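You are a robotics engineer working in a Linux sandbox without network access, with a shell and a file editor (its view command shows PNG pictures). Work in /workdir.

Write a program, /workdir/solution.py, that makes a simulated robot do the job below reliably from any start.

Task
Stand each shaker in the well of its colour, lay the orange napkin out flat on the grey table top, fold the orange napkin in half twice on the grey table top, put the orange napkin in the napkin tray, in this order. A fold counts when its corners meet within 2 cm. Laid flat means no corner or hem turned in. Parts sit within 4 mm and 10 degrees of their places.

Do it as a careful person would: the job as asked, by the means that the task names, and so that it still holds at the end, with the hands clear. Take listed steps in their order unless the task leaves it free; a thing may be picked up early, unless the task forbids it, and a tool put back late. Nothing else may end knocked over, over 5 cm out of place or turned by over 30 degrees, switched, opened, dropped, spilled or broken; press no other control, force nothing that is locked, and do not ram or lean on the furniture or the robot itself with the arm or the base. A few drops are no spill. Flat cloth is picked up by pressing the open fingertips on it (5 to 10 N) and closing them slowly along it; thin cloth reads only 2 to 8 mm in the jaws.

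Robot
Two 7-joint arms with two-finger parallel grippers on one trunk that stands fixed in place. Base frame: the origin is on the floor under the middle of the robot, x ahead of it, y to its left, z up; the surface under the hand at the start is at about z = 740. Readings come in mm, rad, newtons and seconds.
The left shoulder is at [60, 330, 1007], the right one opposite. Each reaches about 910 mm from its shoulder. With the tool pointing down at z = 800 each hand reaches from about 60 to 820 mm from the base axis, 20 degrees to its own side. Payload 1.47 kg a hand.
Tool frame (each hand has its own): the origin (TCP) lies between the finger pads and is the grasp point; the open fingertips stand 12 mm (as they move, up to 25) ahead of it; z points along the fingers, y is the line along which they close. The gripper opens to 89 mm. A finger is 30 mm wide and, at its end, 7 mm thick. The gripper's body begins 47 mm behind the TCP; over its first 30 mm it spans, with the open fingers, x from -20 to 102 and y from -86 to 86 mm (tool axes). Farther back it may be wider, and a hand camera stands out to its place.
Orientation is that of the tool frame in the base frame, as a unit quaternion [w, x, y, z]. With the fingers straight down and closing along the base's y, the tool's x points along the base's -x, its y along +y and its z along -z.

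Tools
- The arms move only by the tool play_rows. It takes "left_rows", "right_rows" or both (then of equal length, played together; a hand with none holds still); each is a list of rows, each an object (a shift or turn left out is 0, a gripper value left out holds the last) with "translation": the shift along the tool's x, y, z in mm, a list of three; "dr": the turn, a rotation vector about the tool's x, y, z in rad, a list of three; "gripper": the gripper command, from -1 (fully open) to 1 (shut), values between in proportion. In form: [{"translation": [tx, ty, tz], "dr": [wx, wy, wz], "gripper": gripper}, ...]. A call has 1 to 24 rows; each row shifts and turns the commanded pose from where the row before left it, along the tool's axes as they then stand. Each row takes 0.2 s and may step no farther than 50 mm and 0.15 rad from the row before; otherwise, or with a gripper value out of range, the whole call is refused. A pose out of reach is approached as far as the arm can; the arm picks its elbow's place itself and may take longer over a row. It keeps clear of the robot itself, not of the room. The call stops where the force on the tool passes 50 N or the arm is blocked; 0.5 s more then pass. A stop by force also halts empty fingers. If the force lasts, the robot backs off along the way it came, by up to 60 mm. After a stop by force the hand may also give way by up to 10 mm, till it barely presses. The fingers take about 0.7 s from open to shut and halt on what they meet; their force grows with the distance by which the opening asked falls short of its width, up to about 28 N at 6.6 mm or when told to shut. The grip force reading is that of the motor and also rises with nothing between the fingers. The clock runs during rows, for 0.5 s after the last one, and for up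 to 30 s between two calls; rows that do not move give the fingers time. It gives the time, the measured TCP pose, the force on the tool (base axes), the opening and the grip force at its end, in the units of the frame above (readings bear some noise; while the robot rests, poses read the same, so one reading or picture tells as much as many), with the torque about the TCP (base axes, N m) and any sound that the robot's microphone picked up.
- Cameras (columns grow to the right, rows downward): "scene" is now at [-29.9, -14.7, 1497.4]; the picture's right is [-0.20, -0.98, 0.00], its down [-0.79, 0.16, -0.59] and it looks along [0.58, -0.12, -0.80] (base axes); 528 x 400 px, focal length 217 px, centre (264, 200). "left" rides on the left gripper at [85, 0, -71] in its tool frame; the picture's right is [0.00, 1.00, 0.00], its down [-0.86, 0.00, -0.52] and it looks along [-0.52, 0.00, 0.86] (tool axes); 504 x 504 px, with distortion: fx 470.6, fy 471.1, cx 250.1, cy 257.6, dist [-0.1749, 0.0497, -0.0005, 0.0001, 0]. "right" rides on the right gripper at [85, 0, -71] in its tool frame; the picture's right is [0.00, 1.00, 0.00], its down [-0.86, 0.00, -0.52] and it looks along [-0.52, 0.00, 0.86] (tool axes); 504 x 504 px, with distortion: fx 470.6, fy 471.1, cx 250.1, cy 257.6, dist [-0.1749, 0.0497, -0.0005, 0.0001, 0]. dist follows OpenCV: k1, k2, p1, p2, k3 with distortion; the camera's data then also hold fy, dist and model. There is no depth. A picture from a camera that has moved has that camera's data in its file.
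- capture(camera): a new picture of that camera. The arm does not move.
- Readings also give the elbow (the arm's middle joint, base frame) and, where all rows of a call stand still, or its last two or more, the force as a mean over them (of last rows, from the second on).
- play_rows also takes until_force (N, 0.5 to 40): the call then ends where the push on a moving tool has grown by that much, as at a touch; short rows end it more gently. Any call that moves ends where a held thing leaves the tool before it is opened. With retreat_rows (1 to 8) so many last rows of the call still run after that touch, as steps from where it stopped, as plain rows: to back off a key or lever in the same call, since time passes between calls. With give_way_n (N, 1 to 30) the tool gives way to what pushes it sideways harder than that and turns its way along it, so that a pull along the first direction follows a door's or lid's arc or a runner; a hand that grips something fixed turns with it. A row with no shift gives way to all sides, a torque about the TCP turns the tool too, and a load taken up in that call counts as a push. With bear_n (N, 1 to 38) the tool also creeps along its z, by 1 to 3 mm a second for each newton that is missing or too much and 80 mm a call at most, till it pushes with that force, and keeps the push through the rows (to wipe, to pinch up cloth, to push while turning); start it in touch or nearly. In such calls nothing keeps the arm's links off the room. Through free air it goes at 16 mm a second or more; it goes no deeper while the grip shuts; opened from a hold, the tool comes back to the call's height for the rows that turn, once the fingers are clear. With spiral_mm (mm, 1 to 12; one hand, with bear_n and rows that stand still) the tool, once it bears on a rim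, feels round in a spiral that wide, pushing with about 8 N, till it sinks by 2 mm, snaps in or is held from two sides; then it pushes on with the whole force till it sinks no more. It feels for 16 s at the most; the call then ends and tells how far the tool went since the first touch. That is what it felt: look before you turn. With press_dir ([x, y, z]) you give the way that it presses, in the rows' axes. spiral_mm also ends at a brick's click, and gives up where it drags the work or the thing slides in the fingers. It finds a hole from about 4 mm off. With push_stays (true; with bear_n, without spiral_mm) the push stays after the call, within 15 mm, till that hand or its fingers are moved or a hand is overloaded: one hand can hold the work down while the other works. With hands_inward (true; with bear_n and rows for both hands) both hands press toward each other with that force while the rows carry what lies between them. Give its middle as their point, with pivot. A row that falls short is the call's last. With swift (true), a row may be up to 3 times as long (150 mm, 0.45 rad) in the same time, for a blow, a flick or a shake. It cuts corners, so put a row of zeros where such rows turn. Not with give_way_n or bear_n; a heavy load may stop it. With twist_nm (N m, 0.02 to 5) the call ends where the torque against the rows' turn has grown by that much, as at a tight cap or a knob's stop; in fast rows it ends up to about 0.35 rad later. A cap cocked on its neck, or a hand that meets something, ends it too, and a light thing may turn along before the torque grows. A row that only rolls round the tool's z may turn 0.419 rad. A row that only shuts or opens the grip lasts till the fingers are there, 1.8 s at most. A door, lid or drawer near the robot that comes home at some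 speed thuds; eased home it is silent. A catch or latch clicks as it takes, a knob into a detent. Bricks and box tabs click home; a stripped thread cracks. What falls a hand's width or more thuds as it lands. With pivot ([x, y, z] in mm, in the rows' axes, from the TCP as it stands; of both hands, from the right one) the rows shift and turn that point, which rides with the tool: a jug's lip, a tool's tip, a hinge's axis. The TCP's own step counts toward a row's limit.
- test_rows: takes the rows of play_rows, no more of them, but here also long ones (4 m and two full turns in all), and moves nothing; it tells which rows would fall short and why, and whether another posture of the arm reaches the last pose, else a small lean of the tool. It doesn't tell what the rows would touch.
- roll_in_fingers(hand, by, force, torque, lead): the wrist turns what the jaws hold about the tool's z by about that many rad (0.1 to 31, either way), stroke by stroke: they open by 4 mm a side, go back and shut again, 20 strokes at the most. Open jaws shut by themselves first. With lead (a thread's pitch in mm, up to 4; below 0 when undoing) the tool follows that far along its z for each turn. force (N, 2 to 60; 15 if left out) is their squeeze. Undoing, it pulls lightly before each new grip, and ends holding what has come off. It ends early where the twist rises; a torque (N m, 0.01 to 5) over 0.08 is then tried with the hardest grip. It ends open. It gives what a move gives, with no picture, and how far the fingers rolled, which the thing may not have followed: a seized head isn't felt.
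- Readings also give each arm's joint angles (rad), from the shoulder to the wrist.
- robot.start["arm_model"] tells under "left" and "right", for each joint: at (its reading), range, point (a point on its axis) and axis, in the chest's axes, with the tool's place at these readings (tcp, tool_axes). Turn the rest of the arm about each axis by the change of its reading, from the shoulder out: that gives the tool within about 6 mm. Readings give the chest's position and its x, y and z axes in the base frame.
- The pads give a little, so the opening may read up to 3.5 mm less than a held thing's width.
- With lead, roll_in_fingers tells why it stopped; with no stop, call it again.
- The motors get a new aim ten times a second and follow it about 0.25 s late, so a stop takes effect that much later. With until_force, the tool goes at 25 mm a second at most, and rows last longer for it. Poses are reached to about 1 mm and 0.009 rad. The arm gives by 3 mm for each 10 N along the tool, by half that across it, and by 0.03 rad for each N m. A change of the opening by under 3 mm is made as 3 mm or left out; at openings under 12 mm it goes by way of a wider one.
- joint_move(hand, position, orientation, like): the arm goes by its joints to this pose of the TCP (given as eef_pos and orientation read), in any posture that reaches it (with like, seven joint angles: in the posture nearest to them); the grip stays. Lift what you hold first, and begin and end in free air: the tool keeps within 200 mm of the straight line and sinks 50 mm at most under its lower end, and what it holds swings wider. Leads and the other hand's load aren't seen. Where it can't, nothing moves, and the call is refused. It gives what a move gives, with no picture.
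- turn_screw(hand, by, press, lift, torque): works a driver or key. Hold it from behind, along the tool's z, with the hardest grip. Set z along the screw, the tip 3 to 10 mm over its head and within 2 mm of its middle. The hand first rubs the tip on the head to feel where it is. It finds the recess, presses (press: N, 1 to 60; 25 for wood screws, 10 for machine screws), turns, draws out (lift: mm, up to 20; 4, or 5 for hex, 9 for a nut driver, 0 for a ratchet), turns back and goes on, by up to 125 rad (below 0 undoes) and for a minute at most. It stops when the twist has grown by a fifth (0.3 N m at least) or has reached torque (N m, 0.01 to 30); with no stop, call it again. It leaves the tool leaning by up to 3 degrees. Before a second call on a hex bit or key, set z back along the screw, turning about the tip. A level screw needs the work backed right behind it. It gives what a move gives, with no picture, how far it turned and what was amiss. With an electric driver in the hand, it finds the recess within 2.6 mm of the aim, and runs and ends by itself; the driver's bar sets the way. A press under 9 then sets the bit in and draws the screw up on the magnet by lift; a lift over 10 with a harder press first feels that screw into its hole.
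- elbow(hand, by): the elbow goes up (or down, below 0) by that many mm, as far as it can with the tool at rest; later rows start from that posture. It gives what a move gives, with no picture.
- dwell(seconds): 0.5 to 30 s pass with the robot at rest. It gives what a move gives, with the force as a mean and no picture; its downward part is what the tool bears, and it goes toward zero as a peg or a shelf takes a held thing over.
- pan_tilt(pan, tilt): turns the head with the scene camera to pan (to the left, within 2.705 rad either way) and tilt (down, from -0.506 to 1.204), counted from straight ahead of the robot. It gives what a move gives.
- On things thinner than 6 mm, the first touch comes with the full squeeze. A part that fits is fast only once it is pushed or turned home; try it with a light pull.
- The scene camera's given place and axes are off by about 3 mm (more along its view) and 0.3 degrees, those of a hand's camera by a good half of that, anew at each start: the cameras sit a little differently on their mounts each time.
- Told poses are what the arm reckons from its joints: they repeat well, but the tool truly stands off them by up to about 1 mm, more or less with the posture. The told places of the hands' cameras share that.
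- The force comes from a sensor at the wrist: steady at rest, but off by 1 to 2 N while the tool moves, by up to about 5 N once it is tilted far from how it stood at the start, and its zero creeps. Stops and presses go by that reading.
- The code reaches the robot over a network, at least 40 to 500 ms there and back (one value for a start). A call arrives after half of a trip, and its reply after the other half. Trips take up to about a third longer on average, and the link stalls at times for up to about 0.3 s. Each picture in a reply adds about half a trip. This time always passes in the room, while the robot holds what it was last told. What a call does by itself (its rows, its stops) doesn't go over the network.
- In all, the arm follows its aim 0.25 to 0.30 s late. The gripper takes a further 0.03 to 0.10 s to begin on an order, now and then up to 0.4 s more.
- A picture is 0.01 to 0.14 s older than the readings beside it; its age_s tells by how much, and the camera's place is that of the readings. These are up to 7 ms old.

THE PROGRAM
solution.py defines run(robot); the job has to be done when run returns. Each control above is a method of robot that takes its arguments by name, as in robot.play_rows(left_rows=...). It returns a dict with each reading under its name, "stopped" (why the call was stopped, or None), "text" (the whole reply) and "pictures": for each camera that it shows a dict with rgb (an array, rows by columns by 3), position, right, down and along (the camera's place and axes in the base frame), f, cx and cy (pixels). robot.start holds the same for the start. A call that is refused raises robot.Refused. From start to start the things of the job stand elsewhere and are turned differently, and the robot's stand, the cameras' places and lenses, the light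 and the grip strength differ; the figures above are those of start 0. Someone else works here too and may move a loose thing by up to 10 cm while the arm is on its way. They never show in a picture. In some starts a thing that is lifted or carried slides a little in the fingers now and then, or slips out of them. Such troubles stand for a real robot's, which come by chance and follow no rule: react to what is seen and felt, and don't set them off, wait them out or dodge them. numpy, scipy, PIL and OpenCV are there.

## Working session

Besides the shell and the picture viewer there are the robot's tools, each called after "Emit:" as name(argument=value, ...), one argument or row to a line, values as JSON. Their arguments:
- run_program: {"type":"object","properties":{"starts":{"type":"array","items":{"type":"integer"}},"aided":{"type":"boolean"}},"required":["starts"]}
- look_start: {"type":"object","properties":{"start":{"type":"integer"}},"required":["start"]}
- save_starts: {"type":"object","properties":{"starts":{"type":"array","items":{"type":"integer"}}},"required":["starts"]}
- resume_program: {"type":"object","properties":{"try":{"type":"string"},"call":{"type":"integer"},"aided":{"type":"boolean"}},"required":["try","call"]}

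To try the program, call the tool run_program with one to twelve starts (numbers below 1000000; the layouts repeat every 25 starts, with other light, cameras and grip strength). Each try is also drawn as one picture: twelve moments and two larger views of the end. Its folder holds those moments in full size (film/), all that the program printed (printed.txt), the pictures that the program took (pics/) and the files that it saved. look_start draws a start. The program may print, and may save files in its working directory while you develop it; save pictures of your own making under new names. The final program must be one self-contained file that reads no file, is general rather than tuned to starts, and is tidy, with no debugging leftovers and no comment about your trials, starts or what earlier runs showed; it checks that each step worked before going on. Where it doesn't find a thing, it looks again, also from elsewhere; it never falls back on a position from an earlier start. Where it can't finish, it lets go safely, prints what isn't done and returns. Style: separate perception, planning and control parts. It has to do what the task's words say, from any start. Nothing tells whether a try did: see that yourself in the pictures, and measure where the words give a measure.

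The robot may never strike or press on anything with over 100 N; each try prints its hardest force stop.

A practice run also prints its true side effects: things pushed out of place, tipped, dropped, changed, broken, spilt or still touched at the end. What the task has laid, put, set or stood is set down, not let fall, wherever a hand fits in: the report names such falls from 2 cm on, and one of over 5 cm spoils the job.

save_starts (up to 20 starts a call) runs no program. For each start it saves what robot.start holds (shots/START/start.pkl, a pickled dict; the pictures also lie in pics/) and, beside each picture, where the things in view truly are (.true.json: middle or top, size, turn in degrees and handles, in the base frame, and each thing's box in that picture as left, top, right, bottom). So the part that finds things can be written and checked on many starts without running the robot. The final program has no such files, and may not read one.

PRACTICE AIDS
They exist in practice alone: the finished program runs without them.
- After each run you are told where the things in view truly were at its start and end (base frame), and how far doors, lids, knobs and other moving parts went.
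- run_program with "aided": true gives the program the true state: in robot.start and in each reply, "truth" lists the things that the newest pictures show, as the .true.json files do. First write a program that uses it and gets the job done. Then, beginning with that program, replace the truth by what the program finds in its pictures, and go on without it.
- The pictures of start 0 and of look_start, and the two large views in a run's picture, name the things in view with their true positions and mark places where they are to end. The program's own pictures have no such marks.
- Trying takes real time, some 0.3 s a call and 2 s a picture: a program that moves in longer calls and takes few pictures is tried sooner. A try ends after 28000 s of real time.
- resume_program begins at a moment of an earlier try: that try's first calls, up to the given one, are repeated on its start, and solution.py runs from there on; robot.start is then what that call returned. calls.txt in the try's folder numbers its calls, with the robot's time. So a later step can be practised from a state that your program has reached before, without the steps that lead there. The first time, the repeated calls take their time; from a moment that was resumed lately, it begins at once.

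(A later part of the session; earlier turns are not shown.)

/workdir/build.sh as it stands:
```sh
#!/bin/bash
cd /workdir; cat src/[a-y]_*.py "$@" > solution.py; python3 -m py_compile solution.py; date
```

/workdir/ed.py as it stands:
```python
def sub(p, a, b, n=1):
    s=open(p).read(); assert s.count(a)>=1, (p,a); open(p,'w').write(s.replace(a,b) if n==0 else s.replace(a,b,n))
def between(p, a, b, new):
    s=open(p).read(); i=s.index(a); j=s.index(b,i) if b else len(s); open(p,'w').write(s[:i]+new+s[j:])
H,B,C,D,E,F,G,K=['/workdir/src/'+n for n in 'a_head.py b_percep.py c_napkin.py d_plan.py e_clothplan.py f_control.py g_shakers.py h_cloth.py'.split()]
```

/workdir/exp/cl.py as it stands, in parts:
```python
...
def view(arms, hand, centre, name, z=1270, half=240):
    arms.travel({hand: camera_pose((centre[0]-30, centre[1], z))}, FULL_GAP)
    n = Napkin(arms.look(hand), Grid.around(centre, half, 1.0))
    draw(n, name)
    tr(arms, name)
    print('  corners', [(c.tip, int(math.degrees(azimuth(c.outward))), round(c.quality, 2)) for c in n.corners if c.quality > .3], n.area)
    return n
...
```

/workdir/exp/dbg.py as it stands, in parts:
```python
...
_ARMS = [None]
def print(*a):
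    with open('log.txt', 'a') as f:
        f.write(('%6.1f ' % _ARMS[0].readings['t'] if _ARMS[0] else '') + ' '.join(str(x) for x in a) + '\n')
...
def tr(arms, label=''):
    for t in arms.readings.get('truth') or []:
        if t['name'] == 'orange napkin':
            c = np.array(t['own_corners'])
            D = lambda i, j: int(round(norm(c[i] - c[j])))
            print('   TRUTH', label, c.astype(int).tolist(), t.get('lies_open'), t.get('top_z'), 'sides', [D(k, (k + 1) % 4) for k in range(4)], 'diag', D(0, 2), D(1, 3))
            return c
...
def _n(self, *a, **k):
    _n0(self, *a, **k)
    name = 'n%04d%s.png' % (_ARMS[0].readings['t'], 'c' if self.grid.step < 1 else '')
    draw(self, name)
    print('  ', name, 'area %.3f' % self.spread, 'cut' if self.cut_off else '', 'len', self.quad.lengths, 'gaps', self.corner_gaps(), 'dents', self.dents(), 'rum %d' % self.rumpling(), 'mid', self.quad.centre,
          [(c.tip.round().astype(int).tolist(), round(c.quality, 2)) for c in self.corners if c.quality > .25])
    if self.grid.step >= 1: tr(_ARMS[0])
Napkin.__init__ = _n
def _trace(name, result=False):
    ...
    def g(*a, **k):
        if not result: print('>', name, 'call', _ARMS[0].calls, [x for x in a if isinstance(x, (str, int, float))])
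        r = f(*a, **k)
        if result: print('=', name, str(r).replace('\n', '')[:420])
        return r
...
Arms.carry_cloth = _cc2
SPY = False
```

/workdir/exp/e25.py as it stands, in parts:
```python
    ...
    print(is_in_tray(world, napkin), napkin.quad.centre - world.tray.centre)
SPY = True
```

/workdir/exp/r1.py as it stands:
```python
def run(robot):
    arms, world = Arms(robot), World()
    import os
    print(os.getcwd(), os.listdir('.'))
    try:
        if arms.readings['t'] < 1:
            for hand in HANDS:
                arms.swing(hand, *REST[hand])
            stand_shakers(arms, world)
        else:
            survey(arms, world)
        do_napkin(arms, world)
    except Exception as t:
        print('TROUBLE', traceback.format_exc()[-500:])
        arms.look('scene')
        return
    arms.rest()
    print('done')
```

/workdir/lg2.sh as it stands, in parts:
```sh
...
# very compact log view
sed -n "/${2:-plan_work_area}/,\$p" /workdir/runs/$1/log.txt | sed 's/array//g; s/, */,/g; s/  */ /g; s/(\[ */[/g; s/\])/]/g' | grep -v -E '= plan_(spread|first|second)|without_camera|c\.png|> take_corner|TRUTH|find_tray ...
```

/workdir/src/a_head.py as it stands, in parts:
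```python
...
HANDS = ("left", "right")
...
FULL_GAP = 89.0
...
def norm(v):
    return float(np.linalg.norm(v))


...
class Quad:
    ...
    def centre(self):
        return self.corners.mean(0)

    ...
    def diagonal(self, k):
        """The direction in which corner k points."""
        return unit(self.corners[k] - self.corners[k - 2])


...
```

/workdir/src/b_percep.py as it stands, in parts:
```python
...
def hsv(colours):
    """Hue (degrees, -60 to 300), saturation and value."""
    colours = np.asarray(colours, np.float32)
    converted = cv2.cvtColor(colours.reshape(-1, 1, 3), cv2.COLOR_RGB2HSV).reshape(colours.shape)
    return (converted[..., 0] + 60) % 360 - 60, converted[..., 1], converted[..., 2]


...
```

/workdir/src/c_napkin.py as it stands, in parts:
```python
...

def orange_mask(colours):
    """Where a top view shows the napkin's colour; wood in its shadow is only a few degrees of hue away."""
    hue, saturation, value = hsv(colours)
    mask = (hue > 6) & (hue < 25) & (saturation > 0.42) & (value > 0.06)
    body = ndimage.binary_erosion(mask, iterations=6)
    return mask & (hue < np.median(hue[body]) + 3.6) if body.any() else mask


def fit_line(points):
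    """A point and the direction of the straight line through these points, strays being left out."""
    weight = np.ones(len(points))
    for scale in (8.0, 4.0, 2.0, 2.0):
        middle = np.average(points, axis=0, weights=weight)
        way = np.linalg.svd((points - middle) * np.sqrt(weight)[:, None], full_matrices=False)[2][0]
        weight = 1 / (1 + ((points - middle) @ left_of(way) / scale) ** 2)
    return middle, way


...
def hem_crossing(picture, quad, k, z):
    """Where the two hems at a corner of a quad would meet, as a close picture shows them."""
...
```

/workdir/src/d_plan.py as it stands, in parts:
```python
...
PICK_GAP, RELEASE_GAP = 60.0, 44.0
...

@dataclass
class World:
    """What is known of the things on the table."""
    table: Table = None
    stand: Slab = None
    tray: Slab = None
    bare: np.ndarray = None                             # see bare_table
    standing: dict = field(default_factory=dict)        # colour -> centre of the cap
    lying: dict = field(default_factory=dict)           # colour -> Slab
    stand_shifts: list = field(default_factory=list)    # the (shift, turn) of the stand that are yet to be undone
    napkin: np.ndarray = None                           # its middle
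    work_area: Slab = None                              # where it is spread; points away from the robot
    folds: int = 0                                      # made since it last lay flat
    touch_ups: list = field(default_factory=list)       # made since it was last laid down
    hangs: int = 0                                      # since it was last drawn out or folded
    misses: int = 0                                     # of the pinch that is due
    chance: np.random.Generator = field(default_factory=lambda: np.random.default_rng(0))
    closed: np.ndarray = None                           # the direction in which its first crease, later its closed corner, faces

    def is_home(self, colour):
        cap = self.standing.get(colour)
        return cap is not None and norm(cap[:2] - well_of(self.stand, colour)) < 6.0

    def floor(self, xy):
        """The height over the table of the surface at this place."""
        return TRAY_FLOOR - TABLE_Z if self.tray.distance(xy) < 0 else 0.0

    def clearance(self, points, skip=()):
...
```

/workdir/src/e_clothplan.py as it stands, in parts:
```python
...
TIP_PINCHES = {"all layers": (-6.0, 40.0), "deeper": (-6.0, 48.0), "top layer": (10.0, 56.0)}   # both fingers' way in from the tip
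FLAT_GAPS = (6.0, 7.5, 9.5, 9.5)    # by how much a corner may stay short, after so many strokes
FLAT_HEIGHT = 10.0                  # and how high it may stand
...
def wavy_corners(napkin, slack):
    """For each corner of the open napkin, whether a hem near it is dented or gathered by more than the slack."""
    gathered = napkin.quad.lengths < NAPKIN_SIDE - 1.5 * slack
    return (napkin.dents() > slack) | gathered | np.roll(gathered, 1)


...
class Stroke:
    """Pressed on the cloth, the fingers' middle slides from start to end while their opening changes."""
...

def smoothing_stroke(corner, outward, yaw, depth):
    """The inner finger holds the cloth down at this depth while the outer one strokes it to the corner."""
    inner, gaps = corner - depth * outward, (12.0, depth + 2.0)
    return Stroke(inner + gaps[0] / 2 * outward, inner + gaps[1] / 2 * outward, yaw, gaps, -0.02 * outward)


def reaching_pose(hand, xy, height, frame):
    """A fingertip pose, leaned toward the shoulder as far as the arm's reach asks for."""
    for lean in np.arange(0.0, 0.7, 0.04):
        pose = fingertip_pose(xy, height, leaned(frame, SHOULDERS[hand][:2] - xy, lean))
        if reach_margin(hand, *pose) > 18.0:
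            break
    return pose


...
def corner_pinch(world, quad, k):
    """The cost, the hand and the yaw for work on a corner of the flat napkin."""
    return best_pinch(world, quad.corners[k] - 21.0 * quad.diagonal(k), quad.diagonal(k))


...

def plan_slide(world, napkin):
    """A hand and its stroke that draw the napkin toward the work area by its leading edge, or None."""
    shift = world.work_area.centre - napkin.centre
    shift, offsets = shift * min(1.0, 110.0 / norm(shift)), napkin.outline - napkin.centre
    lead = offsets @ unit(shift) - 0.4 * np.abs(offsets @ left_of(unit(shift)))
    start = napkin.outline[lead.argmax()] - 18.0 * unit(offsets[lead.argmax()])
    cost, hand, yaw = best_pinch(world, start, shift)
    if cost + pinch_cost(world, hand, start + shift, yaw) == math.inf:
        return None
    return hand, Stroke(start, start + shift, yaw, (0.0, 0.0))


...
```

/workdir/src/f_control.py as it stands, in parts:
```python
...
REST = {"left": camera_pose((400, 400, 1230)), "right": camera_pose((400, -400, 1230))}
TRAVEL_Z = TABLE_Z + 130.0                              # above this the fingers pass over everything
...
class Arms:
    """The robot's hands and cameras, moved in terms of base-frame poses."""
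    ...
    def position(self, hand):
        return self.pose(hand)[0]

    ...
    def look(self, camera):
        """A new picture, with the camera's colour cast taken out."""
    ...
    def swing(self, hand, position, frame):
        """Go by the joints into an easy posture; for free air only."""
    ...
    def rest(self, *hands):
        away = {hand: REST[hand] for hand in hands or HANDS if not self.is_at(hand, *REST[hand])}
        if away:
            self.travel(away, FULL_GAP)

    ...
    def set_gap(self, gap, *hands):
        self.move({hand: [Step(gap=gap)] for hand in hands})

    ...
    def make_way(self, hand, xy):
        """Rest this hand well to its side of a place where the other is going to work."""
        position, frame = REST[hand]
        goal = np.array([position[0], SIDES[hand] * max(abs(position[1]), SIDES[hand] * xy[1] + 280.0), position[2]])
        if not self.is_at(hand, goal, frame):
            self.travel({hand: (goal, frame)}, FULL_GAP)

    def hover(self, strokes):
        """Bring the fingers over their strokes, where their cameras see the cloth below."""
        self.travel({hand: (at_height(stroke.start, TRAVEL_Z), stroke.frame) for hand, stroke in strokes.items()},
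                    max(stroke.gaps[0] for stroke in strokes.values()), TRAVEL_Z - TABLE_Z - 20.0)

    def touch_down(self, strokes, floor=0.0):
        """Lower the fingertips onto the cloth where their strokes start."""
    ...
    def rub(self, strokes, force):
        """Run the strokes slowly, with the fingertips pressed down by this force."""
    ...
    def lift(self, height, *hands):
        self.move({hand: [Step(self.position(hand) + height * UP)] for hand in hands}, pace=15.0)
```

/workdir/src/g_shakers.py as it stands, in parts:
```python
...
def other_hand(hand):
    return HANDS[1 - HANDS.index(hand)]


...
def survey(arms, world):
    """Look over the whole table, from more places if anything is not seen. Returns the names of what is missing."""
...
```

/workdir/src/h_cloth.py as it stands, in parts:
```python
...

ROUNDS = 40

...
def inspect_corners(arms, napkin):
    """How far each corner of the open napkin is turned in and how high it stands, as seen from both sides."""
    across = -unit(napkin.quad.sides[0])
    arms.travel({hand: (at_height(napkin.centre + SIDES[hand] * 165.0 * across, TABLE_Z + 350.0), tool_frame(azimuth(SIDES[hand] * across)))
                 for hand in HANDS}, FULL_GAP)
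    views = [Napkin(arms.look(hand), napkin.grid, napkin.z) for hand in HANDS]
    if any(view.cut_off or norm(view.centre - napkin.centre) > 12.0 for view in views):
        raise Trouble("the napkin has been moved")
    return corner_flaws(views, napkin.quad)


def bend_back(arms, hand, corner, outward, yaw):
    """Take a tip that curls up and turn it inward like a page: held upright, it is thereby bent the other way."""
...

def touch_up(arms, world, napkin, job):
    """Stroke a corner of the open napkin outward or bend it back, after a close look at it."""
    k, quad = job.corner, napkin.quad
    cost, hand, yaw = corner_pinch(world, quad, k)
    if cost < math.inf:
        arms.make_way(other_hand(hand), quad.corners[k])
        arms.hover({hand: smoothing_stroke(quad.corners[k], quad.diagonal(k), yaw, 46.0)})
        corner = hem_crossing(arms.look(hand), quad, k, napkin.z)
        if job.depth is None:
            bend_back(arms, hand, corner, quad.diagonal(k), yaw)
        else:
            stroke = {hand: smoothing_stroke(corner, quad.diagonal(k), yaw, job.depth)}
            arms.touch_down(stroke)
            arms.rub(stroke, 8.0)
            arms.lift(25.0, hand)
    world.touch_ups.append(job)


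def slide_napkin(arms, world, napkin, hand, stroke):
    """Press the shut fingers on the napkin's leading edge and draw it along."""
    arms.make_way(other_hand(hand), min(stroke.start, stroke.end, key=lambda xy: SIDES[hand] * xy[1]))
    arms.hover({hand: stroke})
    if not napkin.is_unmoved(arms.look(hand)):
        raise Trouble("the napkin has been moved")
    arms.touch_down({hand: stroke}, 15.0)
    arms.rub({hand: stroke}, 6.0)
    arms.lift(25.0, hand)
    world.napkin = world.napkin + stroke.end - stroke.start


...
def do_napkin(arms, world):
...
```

View /workdir/m0.png

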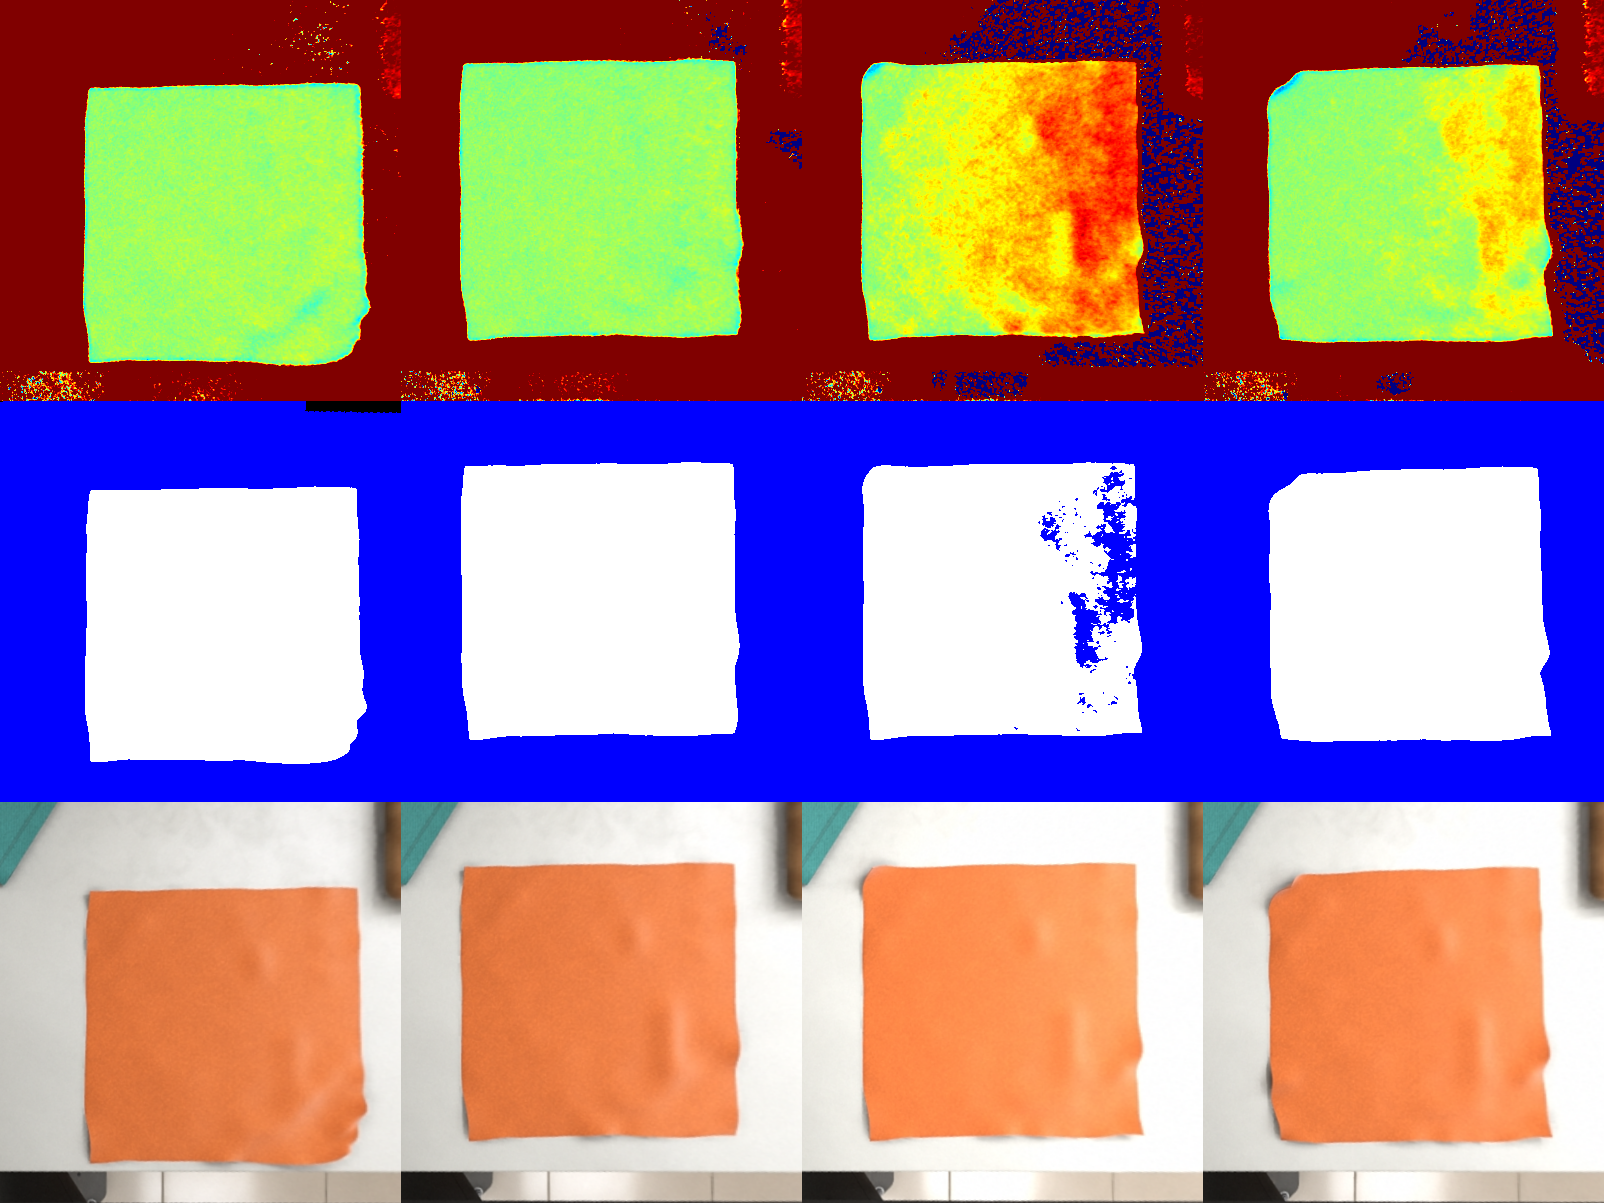

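```bash
cd /workdir; python3 - <<'E'
from ed import *
between(C,"def orange_mask(","def fit_line(",'''def orange_mask(colours):
    """Where a top view shows the napkin's colour; wood in its shadow is a few degrees of hue away, glare shifts it."""
    hue, saturation, value = hsv(colours)
    vivid = (hue > 6) & (saturation > 0.42) & (value > 0.06)
    body = ndimage.binary_erosion(vivid & (hue < 25), iterations=6)
    return vivid & (hue < np.where(value > 0.92, 32.0, np.median(hue[body]) + 3.6 if body.any() else 25.0))


''')
sub(K,"norm(view.centre - napkin.centre) > 12.0 for view in views","np.abs(view.quad.corners - napkin.quad.corners).max() > 14.0 for view in views")
E
for s in 22 13; do grep -E "TRUTH|> hang|> draw|> smooth|= plan_spread" runs/057_start$s/log.txt | sed 's/array//g; s/, */,/g; s/  */ /g' | sed -E 's/Spread\(corners=\{.([lr]).*Corner\(tip=\(\[([-0-9. ,]*)\].*.([lr])[a-z]*.: Corner\(tip=\(\[([-0-9. ,]*)\].*/\1 \2 \3 \4/' | cut -c1-140 | uniq -f1 | tail -42; echo; done
```

```text
 194.1 TRUTH [[305,-221,741],[335,-257,748],[413,-148,741],[515,-109,741]] 0.38 789.0 sides [47,134,109,238] diag 130 233
 194.1 = plan_spread l  510.3,-110.7 r  292.8,-215.6
 194.1 > hang_and_lay call 122 []
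 263.5 TRUTH [[322,-292,741],[380,-305,742],[538,-101,741],[294,-28,748]] 0.65 761.0 sides [59,258,255,266] diag 288 290
 263.5 = plan_spread l 291. ,-28.3 r  297.6,-300. 
 263.5 > hang_and_lay call 153 []
 326.4 TRUTH [[262,-277,751],[405,-294,763],[487,-73,741],[286,-10,742]] 0.66 773.0 sides [145,237,211,268] diag 304 309
 326.4 > draw_out call 182 []
 358.8 TRUTH [[439,-105,742],[493,-33,741],[475,-119,741],[353,-292,765]] 0.49 773.0 sides [90,88,213,207] diag 39 295
 358.8 = plan_spread l 490.4,-34.  r  533.5,-196. 
 358.8 > hang_and_lay call 198 []
 411.0 TRUTH [[281,-48,744],[521,-53,741],[492,-197,775],[287,-198,742]] 0.7 775.0 sides [240,151,208,150] diag 260 275
 411.0 = plan_spread l 278.7,-48.  r  285.6,-253.5
 411.0 > hang_and_lay call 223 []
 469.7 TRUTH [[325,-41,742],[568,-57,741],[577,-177,744],[319,-212,741]] 0.72 759.0 sides [244,120,260,171] diag 286 293
 469.7 = plan_spread l 573.8,-46.2 r 323.7,-41.7
 469.7 > hang_and_lay call 249 []
 525.7 TRUTH [[312,-268,742],[333,-31,741],[580,1,746],[577,-268,751]] 0.99 752.0 sides [238,249,269,265] diag 380 340
 525.7 > smooth_corner call 276 []
 536.9 > smooth_corner call 282 []
 546.0 TRUTH [[292,-294,742],[315,-51,741],[561,-19,746],[558,-288,751]] 0.99 752.0 sides [244,248,269,266] diag 385 340
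 546.0 > smooth_corner call 288 []
 556.9 > smooth_corner call 294 []
 565.8 TRUTH [[274,-312,741],[299,-68,741],[544,-36,746],[542,-305,751]] 0.98 752.0 sides [245,247,269,268] diag 386 340
 565.8 > smooth_corner call 300 []
 579.6 TRUTH [[250,-280,722],[267,-37,739],[517,-10,747],[510,-279,751]] 0.96 751.0 sides [244,252,269,262] diag 381 343
 579.6 = plan_spread l 516.5,-10.4 r  508.7,-282.5
 579.6 > hang_and_lay call 308 []
 636.8 TRUTH [[303,-294,741],[299,-39,741],[552,-12,741],[565,-272,749]] 0.98 757.0 sides [255,254,260,263] diag 376 354
 636.8 > smooth_corner call 336 []
 647.7 > smooth_corner call 342 []
 672.1 TRUTH [[292,-306,742],[293,-46,741],[547,-21,741],[558,-280,749]] 0.99 756.0 sides [260,255,259,267] diag 382 354
 672.1 > smooth_corner call 355 []
 684.0 > smooth_corner call 361 []
 698.6 > smooth_corner call 368 []
 712.3 TRUTH [[310,-292,743],[309,-37,741],[572,-3,742],[582,-275,746]] 0.99 757.0 sides [255,265,272,273] diag 390 362
 712.3 > smooth_corner call 375 []
 726.0 TRUTH [[286,-270,743],[294,-13,741],[548,17,744],[559,-254,746]] 1.0 747.0 sides [257,256,271,273] diag 389 358
 726.0 > draw_out call 383 []
 757.6 TRUTH [[348,-298,751],[387,-120,751],[569,-34,741],[486,-143,743]] 0.41 769.0 sides [182,202,137,208] diag 344 102
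 757.6 = plan_spread l  333. ,-115.7 r  345.9,-301.7
 757.6 > hang_and_lay call 399 []

 233.4 TRUTH [[234,14,741],[241,-245,750],[506,-248,741],[491,14,763]] 0.98 763.0 sides [259,265,263,258] diag 378 360
 233.4 > smooth_corner call 139 []
 244.8 > smooth_corner call 145 []
 256.8 TRUTH [[209,-12,740],[214,-271,749],[480,-274,741],[466,-12,763]] 0.98 763.0 sides [259,266,263,258] diag 377 362
 256.8 > smooth_corner call 152 []
 268.4 > smooth_corner call 158 []
 281.0 TRUTH [[207,-33,710],[205,-292,719],[460,-292,741],[444,-30,763]] 0.89 763.0 sides [259,256,263,243] diag 363 357
 281.0 = plan_spread l 448.6,-23.8 r  457.6,-288.8
 281.0 > hang_and_lay call 165 []
 338.1 TRUTH [[268,48,741],[260,-213,750],[511,-232,755],[523,28,752]] 0.97 755.0 sides [261,252,260,256] diag 371 357
 338.1 > smooth_corner call 193 []
 349.7 > smooth_corner call 199 []
 375.6 TRUTH [[243,27,741],[236,-236,750],[490,-252,755],[500,4,759]] 0.98 759.0 sides [263,255,256,259] diag 373 357
 375.6 > smooth_corner call 212 []
 387.4 > smooth_corner call 218 []
 413.4 TRUTH [[217,1,741],[206,-261,737],[463,-280,755],[474,-23,759]] 0.97 759.0 sides [262,258,257,259] diag 374 359
 413.4 > smooth_corner call 231 []
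 425.2 > smooth_corner call 237 []
 434.3 TRUTH [[208,-13,729],[204,-274,718],[449,-291,755],[460,-35,759]] 0.95 759.0 sides [261,248,256,255] diag 369 353
 434.3 = plan_spread l 464.5,-30.4 r  452. ,-292.7
 434.3 > hang_and_lay call 243 []
 492.1 TRUTH [[248,31,741],[258,-231,750],[521,-231,750],[504,28,751]] 1.0 751.0 sides [262,263,260,256] diag 378 357
 492.1 > smooth_corner call 270 []
 503.4 > smooth_corner call 276 []
 532.3 TRUTH [[225,7,741],[234,-256,750],[498,-254,749],[480,3,757]] 0.98 757.0 sides [263,264,258,256] diag 378 357
 532.3 > smooth_corner call 290 []
 544.7 > smooth_corner call 296 []
 572.6 TRUTH [[208,-17,730],[209,-278,744],[476,-279,749],[459,-22,757]] 0.99 757.0 sides [261,267,258,252] diag 375 358
 574.4 > smooth_corner call 312 []
 586.0 > smooth_corner call 318 []
 598.6 TRUTH [[212,-31,711],[206,-294,717],[461,-294,749],[444,-36,758]] 0.9 758.0 sides [263,257,259,237] diag 364 353
 598.6 = plan_spread l 448. ,-31.7 r  460.2,-293.7
 598.6 > hang_and_lay call 325 []
 653.4 TRUTH [[256,49,741],[248,-214,750],[509,-228,741],[506,23,754]] 0.98 754.0 sides [263,262,251,252] diag 375 350
 653.4 > smooth_corner call 351 []
 665.5 > smooth_corner call 357 []
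 692.0 TRUTH [[236,31,741],[228,-232,750],[492,-245,741],[485,6,754]] 0.98 754.0 sides [263,264,251,251] diag 376 350
 692.0 > smooth_corner call 370 []
 703.7 > smooth_corner call 376 []
 712.8 TRUTH [[209,4,735],[199,-259,728],[462,-274,741],[458,-21,754]] 0.97 754.0 sides [263,264,253,251] diag 376 353
 712.8 > smooth_corner call 382 []
 724.7 > smooth_corner call 388 []
```

```bash
cd /workdir; python3 - <<'E'
from ed import *
between(E,"@dataclass\nclass TouchUp:","def plan_slide(",'''@dataclass
class TouchUp:
    """Work on one corner of the open napkin, which is turned in by this gap."""
    kind: str               # "stroke" it outward, "bend" it back or "unroll" it from under the cloth
    corner: int
    gap: float


def plan_touch_ups(world, napkin, gaps, heights):
    """What is due at the corners that are turned in, curled up or wavy; None if one of them does not yield."""
    due = []
    for k, (gap, height, wavy) in enumerate(zip(gaps, heights, wavy_corners(napkin, 6.5))):
        done = [job.kind for job in world.touch_ups if job.corner == k]
        if height > FLAT_HEIGHT + 2.0 * done.count("bend") and gap < 16.0 and done.count("bend") < 2:
            due.append(TouchUp("bend", k, gap))
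        elif gap > FLAT_GAPS[min(done.count("stroke"), 2)]:
            if "unroll" in done or done.count("stroke") > 3:
                return None
            if done[-2:] == ["stroke", "stroke"]:
                return [TouchUp("unroll", k, gap)]
            due.append(TouchUp("stroke", k, gap))
        elif wavy and not done:
            due.append(TouchUp("stroke", k, 30.0))
    return due


''')
sub(E,"(6.0, 7.5, 9.5, 9.5)    #","(6.0, 7.5, 9.5)         #")
between(E,"def smoothing_stroke(","def reaching_pose(",'''def smoothing_stroke(corner, outward, yaw, gap):
    """The inner finger holds the cloth down behind a tip that is turned in, while the outer one strokes it out."""
    depth = float(np.clip(2.0 * gap + 22.0, 46.0, 84.0))
    inner, gaps = corner - depth * outward, (12.0, depth + 2.0)
    return Stroke(inner + gaps[0] / 2 * outward, inner + gaps[1] / 2 * outward, yaw, gaps, -0.02 * outward)


def unrolling_stroke(corner, outward, yaw, gap):
    """The shut fingers draw the cloth inward, over a tip that is tucked under it."""
    return Stroke(corner - (gap + 9.0) * outward, corner - (3.0 * gap + 25.0) * outward, yaw, (0.0, 0.0))


''')
between(K,"def touch_up(","def slide_napkin(",'''def touch_up(arms, world, napkin, job):
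    """Work on a corner of the open napkin, after a close look at it; one that cannot be reached is left."""
    k, quad, outward = job.corner, napkin.quad, napkin.quad.diagonal(job.corner)
    cost, hand, yaw = corner_pinch(world, quad, k)
    if cost < math.inf:
        arms.make_way(other_hand(hand), quad.corners[k])
        arms.hover({hand: smoothing_stroke(quad.corners[k], outward, yaw, 0.0)})
        corner = hem_crossing(arms.look(hand), quad, k, napkin.z)
        if job.kind == "bend":
            bend_back(arms, hand, corner, outward, yaw)
        else:
            stroke = (smoothing_stroke if job.kind == "stroke" else unrolling_stroke)(corner, outward, yaw, job.gap)
            arms.touch_down({hand: stroke})
            arms.rub({hand: stroke}, 8.0)
            arms.lift(25.0, hand)
    world.touch_ups.append(job)


''')
sub(K,"ROUNDS = 40","ROUNDS = 24")
open('src/i_run.py','w').write('''

# ---- the whole job -----------------------------------------------------------------------------------

def run(robot):
    arms, world = Arms(robot), World()
    steps = [(stand_shakers, "standing each shaker in its well"),
             (do_napkin, "laying the napkin flat, folding it twice and putting it in the tray"),
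             (stand_shakers, "checking that the shakers are still in their wells")]
    try:
        for hand in HANDS:
            arms.swing(hand, *REST[hand])
        while steps:
            steps[0][0](arms, world)
            steps.pop(0)
        arms.rest()
    except (Trouble, robot.Refused) as trouble:
        print(f"Giving up: {trouble}. Not done: " + "; ".join(what for _, what in steps))
        for hand in HANDS:
            arms.set_gap(FULL_GAP if arms.position(hand)[2] > TRAVEL_Z else RELEASE_GAP, hand)
        arms.lift(60.0, *HANDS)
''')
open('exp/r1.py','w').write('''_run0 = run
def run(robot):
    try:
        if robot.start['t'] < 1:
            return _run0(robot)
        arms, world = Arms(robot), World()
        survey(arms, world)
        do_napkin(arms, world)
        arms.rest()
    except Exception as t:
        print('TROUBLE', traceback.format_exc()[-700:])
''')
sub('exp/dbg.py',"[x for x in a if isinstance(x, (str, int, float))]","[x for x in a if isinstance(x, (str, int, float, TouchUp))]")
sub('exp/dbg.py',"    if self.grid.step >= 1: tr(_ARMS[0])","    if inspect.stack()[1].function == 'view_napkin': tr(_ARMS[0])")
sub('exp/dbg.py',"    name = 'n%04d%s.png' % (_ARMS[0].readings['t'], 'c' if self.grid.step < 1 else '')","    who = inspect.stack()[1].function\n    name = 'n%04d%s.png' % (_ARMS[0].readings['t'], '' if who == 'view_napkin' else 'c' if who != '<listcomp>' else 'lr'[int(self.eye[1] < self.centre[1])] + 'c')")
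sub('exp/dbg.py',"SPY = False","SPY = True")
E
./build.sh exp/dbg.py exp/r1.py
```

```text
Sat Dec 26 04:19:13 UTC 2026
```

Emit:
run_program(
  starts=[12,22,9,13,14,0,17,24],
  aided=true,
)

```text
start 12: the program ran to its end; ended at 364 s after 265 calls; force stops 0; side effects: none; picture: runs/064_start12/film.png
truly, at the start (base frame, mm): cruet stand middle [672.0, -203.0, 751.0], turned -88.0 degrees; paprika shaker middle [768.0, -151.0, 772.0], turned -132.0 degrees; garlic shaker middle [847.0, -158.0, 772.0], turned -164.0 degrees; parsley shaker middle [504.0, -286.0, 772.0], turned -68.0 degrees; pepper shaker middle [542.0, -194.0, 772.0], turned -106.0 degrees; sea salt shaker middle [594.0, -84.0, 772.0], turned -30.0 degrees; orange napkin middle [350.0, -409.0, 754.0], its own corners [[337.0, -328.0, 741.0], [250.0, -456.0, 763.0], [376.0, -502.0, 741.0], [440.0, -331.0, 741.0]], 39% lying open; grey table top top [580.0, 75.0, 740.0], turned 90.0 degrees; napkin tray top [610.0, -473.0, 745.0], turned -88.0 degrees; teal t-shirt middle [491.0, 210.0, 742.0], its own corners (two of the hem, then the upper outer ends) [[260.0, 43.0, 742.0], [260.0, 376.0, 742.0], [606.0, 462.0, 743.0], [606.0, -42.0, 743.0]], the middle of its top edge [694.0, 210.0, 742.0], 100% lying open; napkin tray middle [610.0, -473.0, 752.0], turned -88.0 degrees
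truly, at the end (base frame, mm): cruet stand middle [672.0, -203.0, 751.0], turned -88.0 degrees; paprika shaker middle [670.0, -91.0, 780.0], turned -125.0 degrees; garlic shaker middle [671.0, -146.0, 780.0], turned -99.0 degrees; parsley shaker middle [672.0, -204.0, 780.0], turned -11.0 degrees; pepper shaker middle [674.0, -260.0, 780.0], turned -175.0 degrees; sea salt shaker middle [675.0, -316.0, 780.0], turned -113.0 degrees; orange napkin middle [350.0, -409.0, 754.0], its own corners [[337.0, -328.0, 741.0], [250.0, -456.0, 763.0], [376.0, -502.0, 741.0], [440.0, -331.0, 741.0]], 39% lying open; grey table top top [580.0, 75.0, 740.0], turned 90.0 degrees; napkin tray top [610.0, -473.0, 745.0], turned -88.0 degrees; napkin tray middle [610.0, -473.0, 752.0], turned -88.0 degrees

start 22: the program ran to its end; ended at 1169 s after 611 calls; force stops 0; side effects: none; picture: runs/064_start22/film.png
truly, at the start (base frame, mm): cruet stand middle [735.0, -155.0, 751.0], turned -90.0 degrees; paprika shaker middle [634.0, -156.0, 772.0], turned -97.0 degrees; garlic shaker middle [863.0, -182.0, 772.0], turned 147.0 degrees; parsley shaker middle [725.0, 56.0, 772.0], turned -86.0 degrees; pepper shaker middle [546.0, -161.0, 772.0], turned -33.0 degrees; sea salt shaker middle [576.0, -86.0, 772.0], turned 7.0 degrees; orange napkin middle [398.0, -393.0, 757.0], its own corners [[376.0, -305.0, 748.0], [326.0, -451.0, 745.0], [402.0, -476.0, 741.0], [475.0, -295.0, 741.0]], 36% lying open; grey table top top [630.0, 125.0, 740.0], turned 90.0 degrees; napkin tray top [679.0, -423.0, 745.0], turned -92.0 degrees; napkin tray middle [679.0, -423.0, 752.0], turned -92.0 degrees; teal t-shirt middle [541.0, 260.0, 742.0], its own corners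 (two of the hem, then the upper outer ends) [[309.0, 94.0, 742.0], [309.0, 427.0, 742.0], [656.0, 513.0, 743.0], [656.0, 8.0, 743.0]], the middle of its top edge [744.0, 260.0, 742.0], 100% lying open
truly, at the end (base frame, mm): cruet stand middle [735.0, -155.0, 751.0], turned -90.0 degrees; paprika shaker middle [736.0, -42.0, 780.0], turned -91.0 degrees; garlic shaker middle [735.0, -99.0, 780.0], turned -145.0 degrees; parsley shaker middle [735.0, -155.0, 780.0], turned -52.0 degrees; pepper shaker middle [735.0, -210.0, 780.0], turned 17.0 degrees; sea salt shaker middle [736.0, -268.0, 780.0], turned 47.0 degrees; orange napkin middle [383.0, -174.0, 751.0], its own corners [[480.0, -160.0, 741.0], [413.0, -244.0, 757.0], [432.0, -96.0, 747.0], [452.0, -103.0, 755.0]], 32% lying open; grey table top top [630.0, 125.0, 740.0], turned 90.0 degrees; napkin tray middle [679.0, -423.0, 752.0], turned -92.0 degrees

start 9: the program ran to its end; ended at 1414 s after 631 calls; force stops 0; side effects: class tee was pushed out of place; picture: runs/064_start9/film.png
truly, at the start (base frame, mm): cruet stand middle [649.0, -193.0, 751.0], turned -6.0 degrees; paprika shaker middle [706.0, -105.0, 772.0], turned -100.0 degrees; garlic shaker middle [508.0, -56.0, 772.0], turned 15.0 degrees; parsley shaker middle [557.0, 16.0, 772.0], turned -12.0 degrees; pepper shaker middle [802.0, -61.0, 772.0], turned 115.0 degrees; sea salt shaker middle [625.0, 29.0, 772.0], turned 90.0 degrees; orange napkin middle [382.0, -374.0, 754.0], its own corners [[335.0, -281.0, 741.0], [318.0, -434.0, 744.0], [413.0, -469.0, 741.0], [411.0, -260.0, 741.0]], 37% lying open; grey table top top [580.0, 175.0, 740.0], turned 90.0 degrees; napkin tray top [630.0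, -361.0, 745.0], turned -88.0 degrees; napkin tray middle [630.0, -361.0, 752.0], turned -88.0 degrees; teal t-shirt middle [491.0, 310.0, 742.0], its own corners (two of the hem, then the upper outer ends) [[259.0, 144.0, 742.0], [259.0, 477.0, 742.0], [606.0, 563.0, 743.0], [606.0, 58.0, 743.0]], the middle of its top edge [694.0, 310.0, 742.0], 100% lying open; thumb nut middle [535.0, -715.0, 748.0], turned 90.0 degrees; thumb nut middle [595.0, -715.0, 748.0], turned 90.0 degrees
truly, at the end (base frame, mm): cruet stand middle [649.0, -193.0, 751.0], turned -6.0 degrees; garlic shaker middle [594.0, -188.0, 780.0], turned -1.0 degrees; parsley shaker middle [649.0, -194.0, 780.0], turned -41.0 degrees; pepper shaker middle [706.0, -200.0, 780.0], turned 110.0 degrees; sea salt shaker middle [761.0, -206.0, 780.0], turned 66.0 degrees; orange napkin middle [404.0, -31.0, 751.0], its own corners [[447.0, 133.0, 759.0], [372.0, 41.0, 757.0], [325.0, -179.0, 741.0], [409.0, -50.0, 744.0]], 41% lying open; grey table top top [580.0, 175.0, 740.0], turned 90.0 degrees; teal t-shirt middle [344.0, 90.0, 754.0], its own corners (two of the hem, then the upper outer ends) [[429.0, 113.0, 758.0], [217.0, 64.0, 750.0], [358.0, 293.0, 741.0], [285.0, 25.0, 741.0]], the middle of its top edge [439.0, 89.0, 741.0], 38% lying open; napkin tray middle [630.0, -361.0, 752.0], turned -88.0 degrees

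start 13: the program ran to its end; ended at 451 s after 256 calls; force stops 0; side effects: none; picture: runs/064_start13/film.png
truly, at the start (base frame, mm): cruet stand middle [666.0, -106.0, 751.0], turned -89.0 degrees; paprika shaker middle [597.0, -65.0, 772.0], turned 80.0 degrees; garlic shaker middle [850.0, -23.0, 772.0], turned -172.0 degrees; parsley shaker middle [552.0, -5.0, 772.0], turned -111.0 degrees; pepper shaker middle [538.0, -84.0, 772.0], turned 167.0 degrees; sea salt shaker middle [530.0, -156.0, 772.0], turned -71.0 degrees; orange napkin middle [321.0, -336.0, 754.0], its own corners [[287.0, -253.0, 741.0], [248.0, -407.0, 743.0], [388.0, -432.0, 741.0], [374.0, -232.0, 741.0]], 41% lying open; grey table top top [580.0, 175.0, 740.0], turned 90.0 degrees; napkin tray top [590.0, -370.0, 745.0], turned -90.0 degrees; teal t-shirt middle [491.0, 310.0, 742.0], its own corners (two of the hem, then the upper outer ends) [[259.0, 144.0, 742.0], [259.0, 477.0, 742.0], [606.0, 563.0, 743.0], [606.0, 58.0, 743.0]], the middle of its top edge [694.0, 310.0, 742.0], 100% lying open; napkin tray middle [590.0, -370.0, 752.0], turned -90.0 degrees
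truly, at the end (base frame, mm): cruet stand middle [670.0, -105.0, 751.0], turned -88.0 degrees; paprika shaker middle [665.0, 6.0, 780.0], turned 85.0 degrees; garlic shaker middle [667.0, -49.0, 780.0], turned -106.0 degrees; parsley shaker middle [670.0, -105.0, 780.0], turned -73.0 degrees; pepper shaker middle [672.0, -160.0, 780.0], turned -154.0 degrees; sea salt shaker middle [674.0, -216.0, 780.0], turned 38.0 degrees; orange napkin middle [591.0, -358.0, 748.0], its own corners [[532.0, -288.0, 747.0], [533.0, -288.0, 747.0], [533.0, -296.0, 757.0], [532.0, -291.0, 746.0]], 27% lying open; grey table top top [580.0, 175.0, 740.0], turned 90.0 degrees; napkin tray top [590.0, -370.0, 745.0], turned -90.0 degrees; teal t-shirt middle [491.0, 310.0, 742.0], its own corners (two of the hem, then the upper outer ends) [[259.0, 144.0, 742.0], [259.0, 477.0, 742.0], [606.0, 563.0, 743.0], [606.0, 58.0, 743.0]], the middle of its top edge [694.0, 310.0, 742.0], 100% lying open; napkin tray middle [590.0, -370.0, 752.0], turned -90.0 degrees

start 14: the program ran to its end; ended at 429 s after 247 calls; force stops 0; side effects: none; picture: runs/064_start14/film.png
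truly, at the start (base frame, mm): cruet stand middle [792.0, -182.0, 751.0], turned 81.0 degrees; paprika shaker middle [600.0, -107.0, 772.0], turned -132.0 degrees; garlic shaker middle [605.0, -34.0, 772.0], turned -126.0 degrees; parsley shaker middle [675.0, -25.0, 772.0], turned -64.0 degrees; pepper shaker middle [499.0, -217.0, 772.0], turned -119.0 degrees; sea salt shaker middle [543.0, 4.0, 772.0], turned -90.0 degrees; orange napkin middle [339.0, -382.0, 755.0], its own corners [[295.0, -296.0, 759.0], [249.0, -442.0, 743.0], [396.0, -486.0, 741.0], [372.0, -272.0, 741.0]], 39% lying open; grey table top top [580.0, 175.0, 740.0], turned 90.0 degrees; napkin tray top [590.0, -370.0, 745.0], turned -90.0 degrees; napkin tray middle [590.0, -370.0, 752.0], turned -90.0 degrees; folded teal t-shirt middle [425.0, 690.0, 771.0], turned -89.0 degrees; folded teal t-shirt middle [435.0, 695.0, 750.0], turned -91.0 degrees; teal t-shirt middle [491.0, 310.0, 742.0], its own corners (two of the hem, then the upper outer ends) [[259.0, 144.0, 742.0], [259.0, 477.0, 742.0], [606.0, 563.0, 743.0], [606.0, 58.0, 743.0]], the middle of its top edge [694.0, 310.0, 742.0], 100% lying open
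truly, at the end (base frame, mm): cruet stand middle [792.0, -182.0, 751.0], turned 81.0 degrees; paprika shaker middle [775.0, -292.0, 780.0], turned -101.0 degrees; garlic shaker middle [784.0, -237.0, 780.0], turned -108.0 degrees; parsley shaker middle [793.0, -182.0, 780.0], turned -38.0 degrees; pepper shaker middle [802.0, -127.0, 780.0], turned -78.0 degrees; sea salt shaker middle [811.0, -72.0, 780.0], turned -108.0 degrees; orange napkin middle [594.0, -364.0, 748.0], its own corners [[534.0, -294.0, 750.0], [536.0, -292.0, 751.0], [536.0, -303.0, 751.0], [535.0, -294.0, 749.0]], 26% lying open; grey table top top [580.0, 175.0, 740.0], turned 90.0 degrees; napkin tray top [590.0, -370.0, 745.0], turned -90.0 degrees; teal t-shirt middle [491.0, 310.0, 742.0], its own corners (two of the hem, then the upper outer ends) [[259.0, 144.0, 742.0], [259.0, 477.0, 742.0], [606.0, 563.0, 743.0], [606.0, 58.0, 743.0]], the middle of its top edge [694.0, 310.0, 742.0], 100% lying open; napkin tray middle [590.0, -370.0, 752.0], turned -90.0 degrees

start 0: the program ran to its end; ended at 512 s after 281 calls; force stops 0; side effects: none; picture: runs/064_start0/film.png
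truly, at the start (base frame, mm): cruet stand middle [794.0, -65.0, 751.0], turned -49.0 degrees; paprika shaker middle [384.0, -34.0, 772.0], turned -34.0 degrees; garlic shaker middle [606.0, -70.0, 772.0], turned 76.0 degrees; parsley shaker middle [505.0, -33.0, 772.0], turned -74.0 degrees; pepper shaker middle [609.0, -213.0, 772.0], turned 83.0 degrees; sea salt shaker middle [479.0, -123.0, 772.0], turned 113.0 degrees; orange napkin middle [325.0, -372.0, 754.0], its own corners [[277.0, -294.0, 741.0], [265.0, -444.0, 743.0], [395.0, -493.0, 741.0], [396.0, -248.0, 741.0]], 44% lying open; grey table top top [580.0, 175.0, 740.0], turned 90.0 degrees; napkin tray top [590.0, -370.0, 745.0], turned -90.0 degrees; teal t-shirt middle [491.0, 310.0, 742.0], its own corners (two of the hem, then the upper outer ends) [[259.0, 144.0, 742.0], [259.0, 477.0, 742.0], [606.0, 563.0, 743.0], [606.0, 58.0, 743.0]], the middle of its top edge [694.0, 310.0, 742.0], 100% lying open; napkin tray middle [590.0, -370.0, 752.0], turned -90.0 degrees
truly, at the end (base frame, mm): cruet stand middle [794.0, -65.0, 751.0], turned -49.0 degrees; paprika shaker middle [720.0, 19.0, 780.0], turned -11.0 degrees; garlic shaker middle [758.0, -23.0, 780.0], turned 75.0 degrees; parsley shaker middle [794.0, -65.0, 780.0], turned -73.0 degrees; pepper shaker middle [831.0, -108.0, 780.0], turned 38.0 degrees; sea salt shaker middle [869.0, -149.0, 780.0], turned 99.0 degrees; orange napkin middle [594.0, -359.0, 748.0], its own corners [[535.0, -290.0, 751.0], [536.0, -289.0, 753.0], [534.0, -300.0, 762.0], [536.0, -291.0, 750.0]], 26% lying open; grey table top top [580.0, 175.0, 740.0], turned 90.0 degrees; napkin tray top [590.0, -370.0, 745.0], turned -90.0 degrees; teal t-shirt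 middle [491.0, 310.0, 742.0], its own corners (two of the hem, then the upper outer ends) [[259.0, 144.0, 742.0], [259.0, 477.0, 742.0], [606.0, 563.0, 743.0], [606.0, 58.0, 743.0]], the middle of its top edge [694.0, 310.0, 742.0], 100% lying open; napkin tray middle [590.0, -370.0, 752.0], turned -90.0 degrees

start 17: the program ran to its end; ended at 557 s after 284 calls; force stops 0; side effects: none; picture: runs/064_start17/film.png
truly, at the start (base frame, mm): cruet stand middle [812.0, -68.0, 751.0], turned 112.0 degrees; paprika shaker middle [617.0, -54.0, 772.0], turned -102.0 degrees; garlic shaker middle [439.0, 35.0, 772.0], turned -160.0 degrees; parsley shaker middle [645.0, 27.0, 772.0], turned -142.0 degrees; pepper shaker middle [452.0, -44.0, 772.0], turned 34.0 degrees; sea salt shaker middle [536.0, -126.0, 772.0], turned 91.0 degrees; orange napkin middle [354.0, -374.0, 756.0], its own corners [[326.0, -283.0, 741.0], [288.0, -430.0, 743.0], [391.0, -483.0, 741.0], [439.0, -285.0, 741.0]], 39% lying open; grey table top top [580.0, 175.0, 740.0], turned 90.0 degrees; napkin tray top [642.0, -341.0, 745.0], turned -93.0 degrees; napkin tray middle [642.0, -341.0, 752.0], turned -93.0 degrees; teal t-shirt middle [491.0, 310.0, 742.0], its own corners (two of the hem, then the upper outer ends) [[260.0, 143.0, 742.0], [260.0, 476.0, 742.0], [606.0, 562.0, 743.0], [606.0, 58.0, 743.0]], the middle of its top edge [694.0, 310.0, 742.0], 100% lying open
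truly, at the end (base frame, mm): cruet stand middle [813.0, -68.0, 751.0], turned 112.0 degrees; paprika shaker middle [854.0, -172.0, 780.0], turned -118.0 degrees; garlic shaker middle [834.0, -120.0, 780.0], turned -179.0 degrees; parsley shaker middle [812.0, -68.0, 780.0], turned -163.0 degrees; pepper shaker middle [793.0, -15.0, 780.0], turned 20.0 degrees; sea salt shaker middle [770.0, 36.0, 780.0], turned 84.0 degrees; orange napkin middle [646.0, -331.0, 748.0], its own corners [[594.0, -262.0, 751.0], [591.0, -259.0, 754.0], [588.0, -270.0, 766.0], [593.0, -260.0, 746.0]], 26% lying open; grey table top top [580.0, 175.0, 740.0], turned 90.0 degrees; napkin tray top [642.0, -341.0, 745.0], turned -93.0 degrees; teal t-shirt middle [491.0, 310.0, 742.0], its own corners (two of the hem, then the upper outer ends) [[260.0, 143.0, 742.0], [260.0, 476.0, 742.0], [606.0, 562.0, 743.0], [606.0, 58.0, 743.0]], the middle of its top edge [694.0, 310.0, 742.0], 100% lying open

start 24: the program ran to its end; ended at 1258 s after 656 calls; force stops 0; side effects: none; picture: runs/064_start24/film.png
truly, at the start (base frame, mm): cruet stand middle [685.0, -105.0, 751.0], turned -90.0 degrees; paprika shaker middle [790.0, 33.0, 772.0], turned 119.0 degrees; garlic shaker middle [403.0, -65.0, 772.0], turned -72.0 degrees; parsley shaker middle [792.0, -172.0, 772.0], turned 175.0 degrees; pepper shaker middle [580.0, -71.0, 772.0], turned -49.0 degrees; sea salt shaker middle [462.0, 62.0, 772.0], turned 109.0 degrees; orange napkin middle [344.0, -369.0, 756.0], its own corners [[296.0, -286.0, 741.0], [260.0, -437.0, 748.0], [391.0, -466.0, 741.0], [405.0, -292.0, 741.0]], 37% lying open; grey table top top [580.0, 175.0, 740.0], turned 90.0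 degrees; napkin tray top [630.0, -370.0, 745.0], turned -92.0 degrees; teal t-shirt middle [491.0, 310.0, 742.0], its own corners (two of the hem, then the upper outer ends) [[259.0, 144.0, 742.0], [259.0, 477.0, 742.0], [606.0, 563.0, 743.0], [606.0, 58.0, 743.0]], the middle of its top edge [694.0, 310.0, 742.0], 100% lying open; napkin tray middle [630.0, -370.0, 752.0], turned -92.0 degrees
truly, at the end (base frame, mm): cruet stand middle [685.0, -105.0, 751.0], turned -90.0 degrees; paprika shaker middle [685.0, 7.0, 780.0], turned 115.0 degrees; garlic shaker middle [685.0, -49.0, 780.0], turned -35.0 degrees; parsley shaker middle [685.0, -104.0, 780.0], turned -126.0 degrees; pepper shaker middle [684.0, -161.0, 780.0], turned 0.0 degrees; sea salt shaker middle [685.0, -217.0, 780.0], turned 135.0 degrees; orange napkin middle [305.0, -88.0, 749.0], its own corners [[267.0, -228.0, 750.0], [400.0, -93.0, 754.0], [237.0, 61.0, 768.0], [355.0, -110.0, 753.0]], 38% lying open; napkin tray top [630.0, -370.0, 745.0], turned -92.0 degrees; teal t-shirt middle [491.0, 310.0, 742.0], its own corners (two of the hem, then the upper outer ends) [[260.0, 144.0, 742.0], [259.0, 477.0, 742.0], [606.0, 563.0, 742.0], [605.0, 59.0, 743.0]], the middle of its top edge [694.0, 310.0, 742.0], 100% lying open; napkin tray middle [630.0, -370.0, 752.0], turned -92.0 degrees
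```

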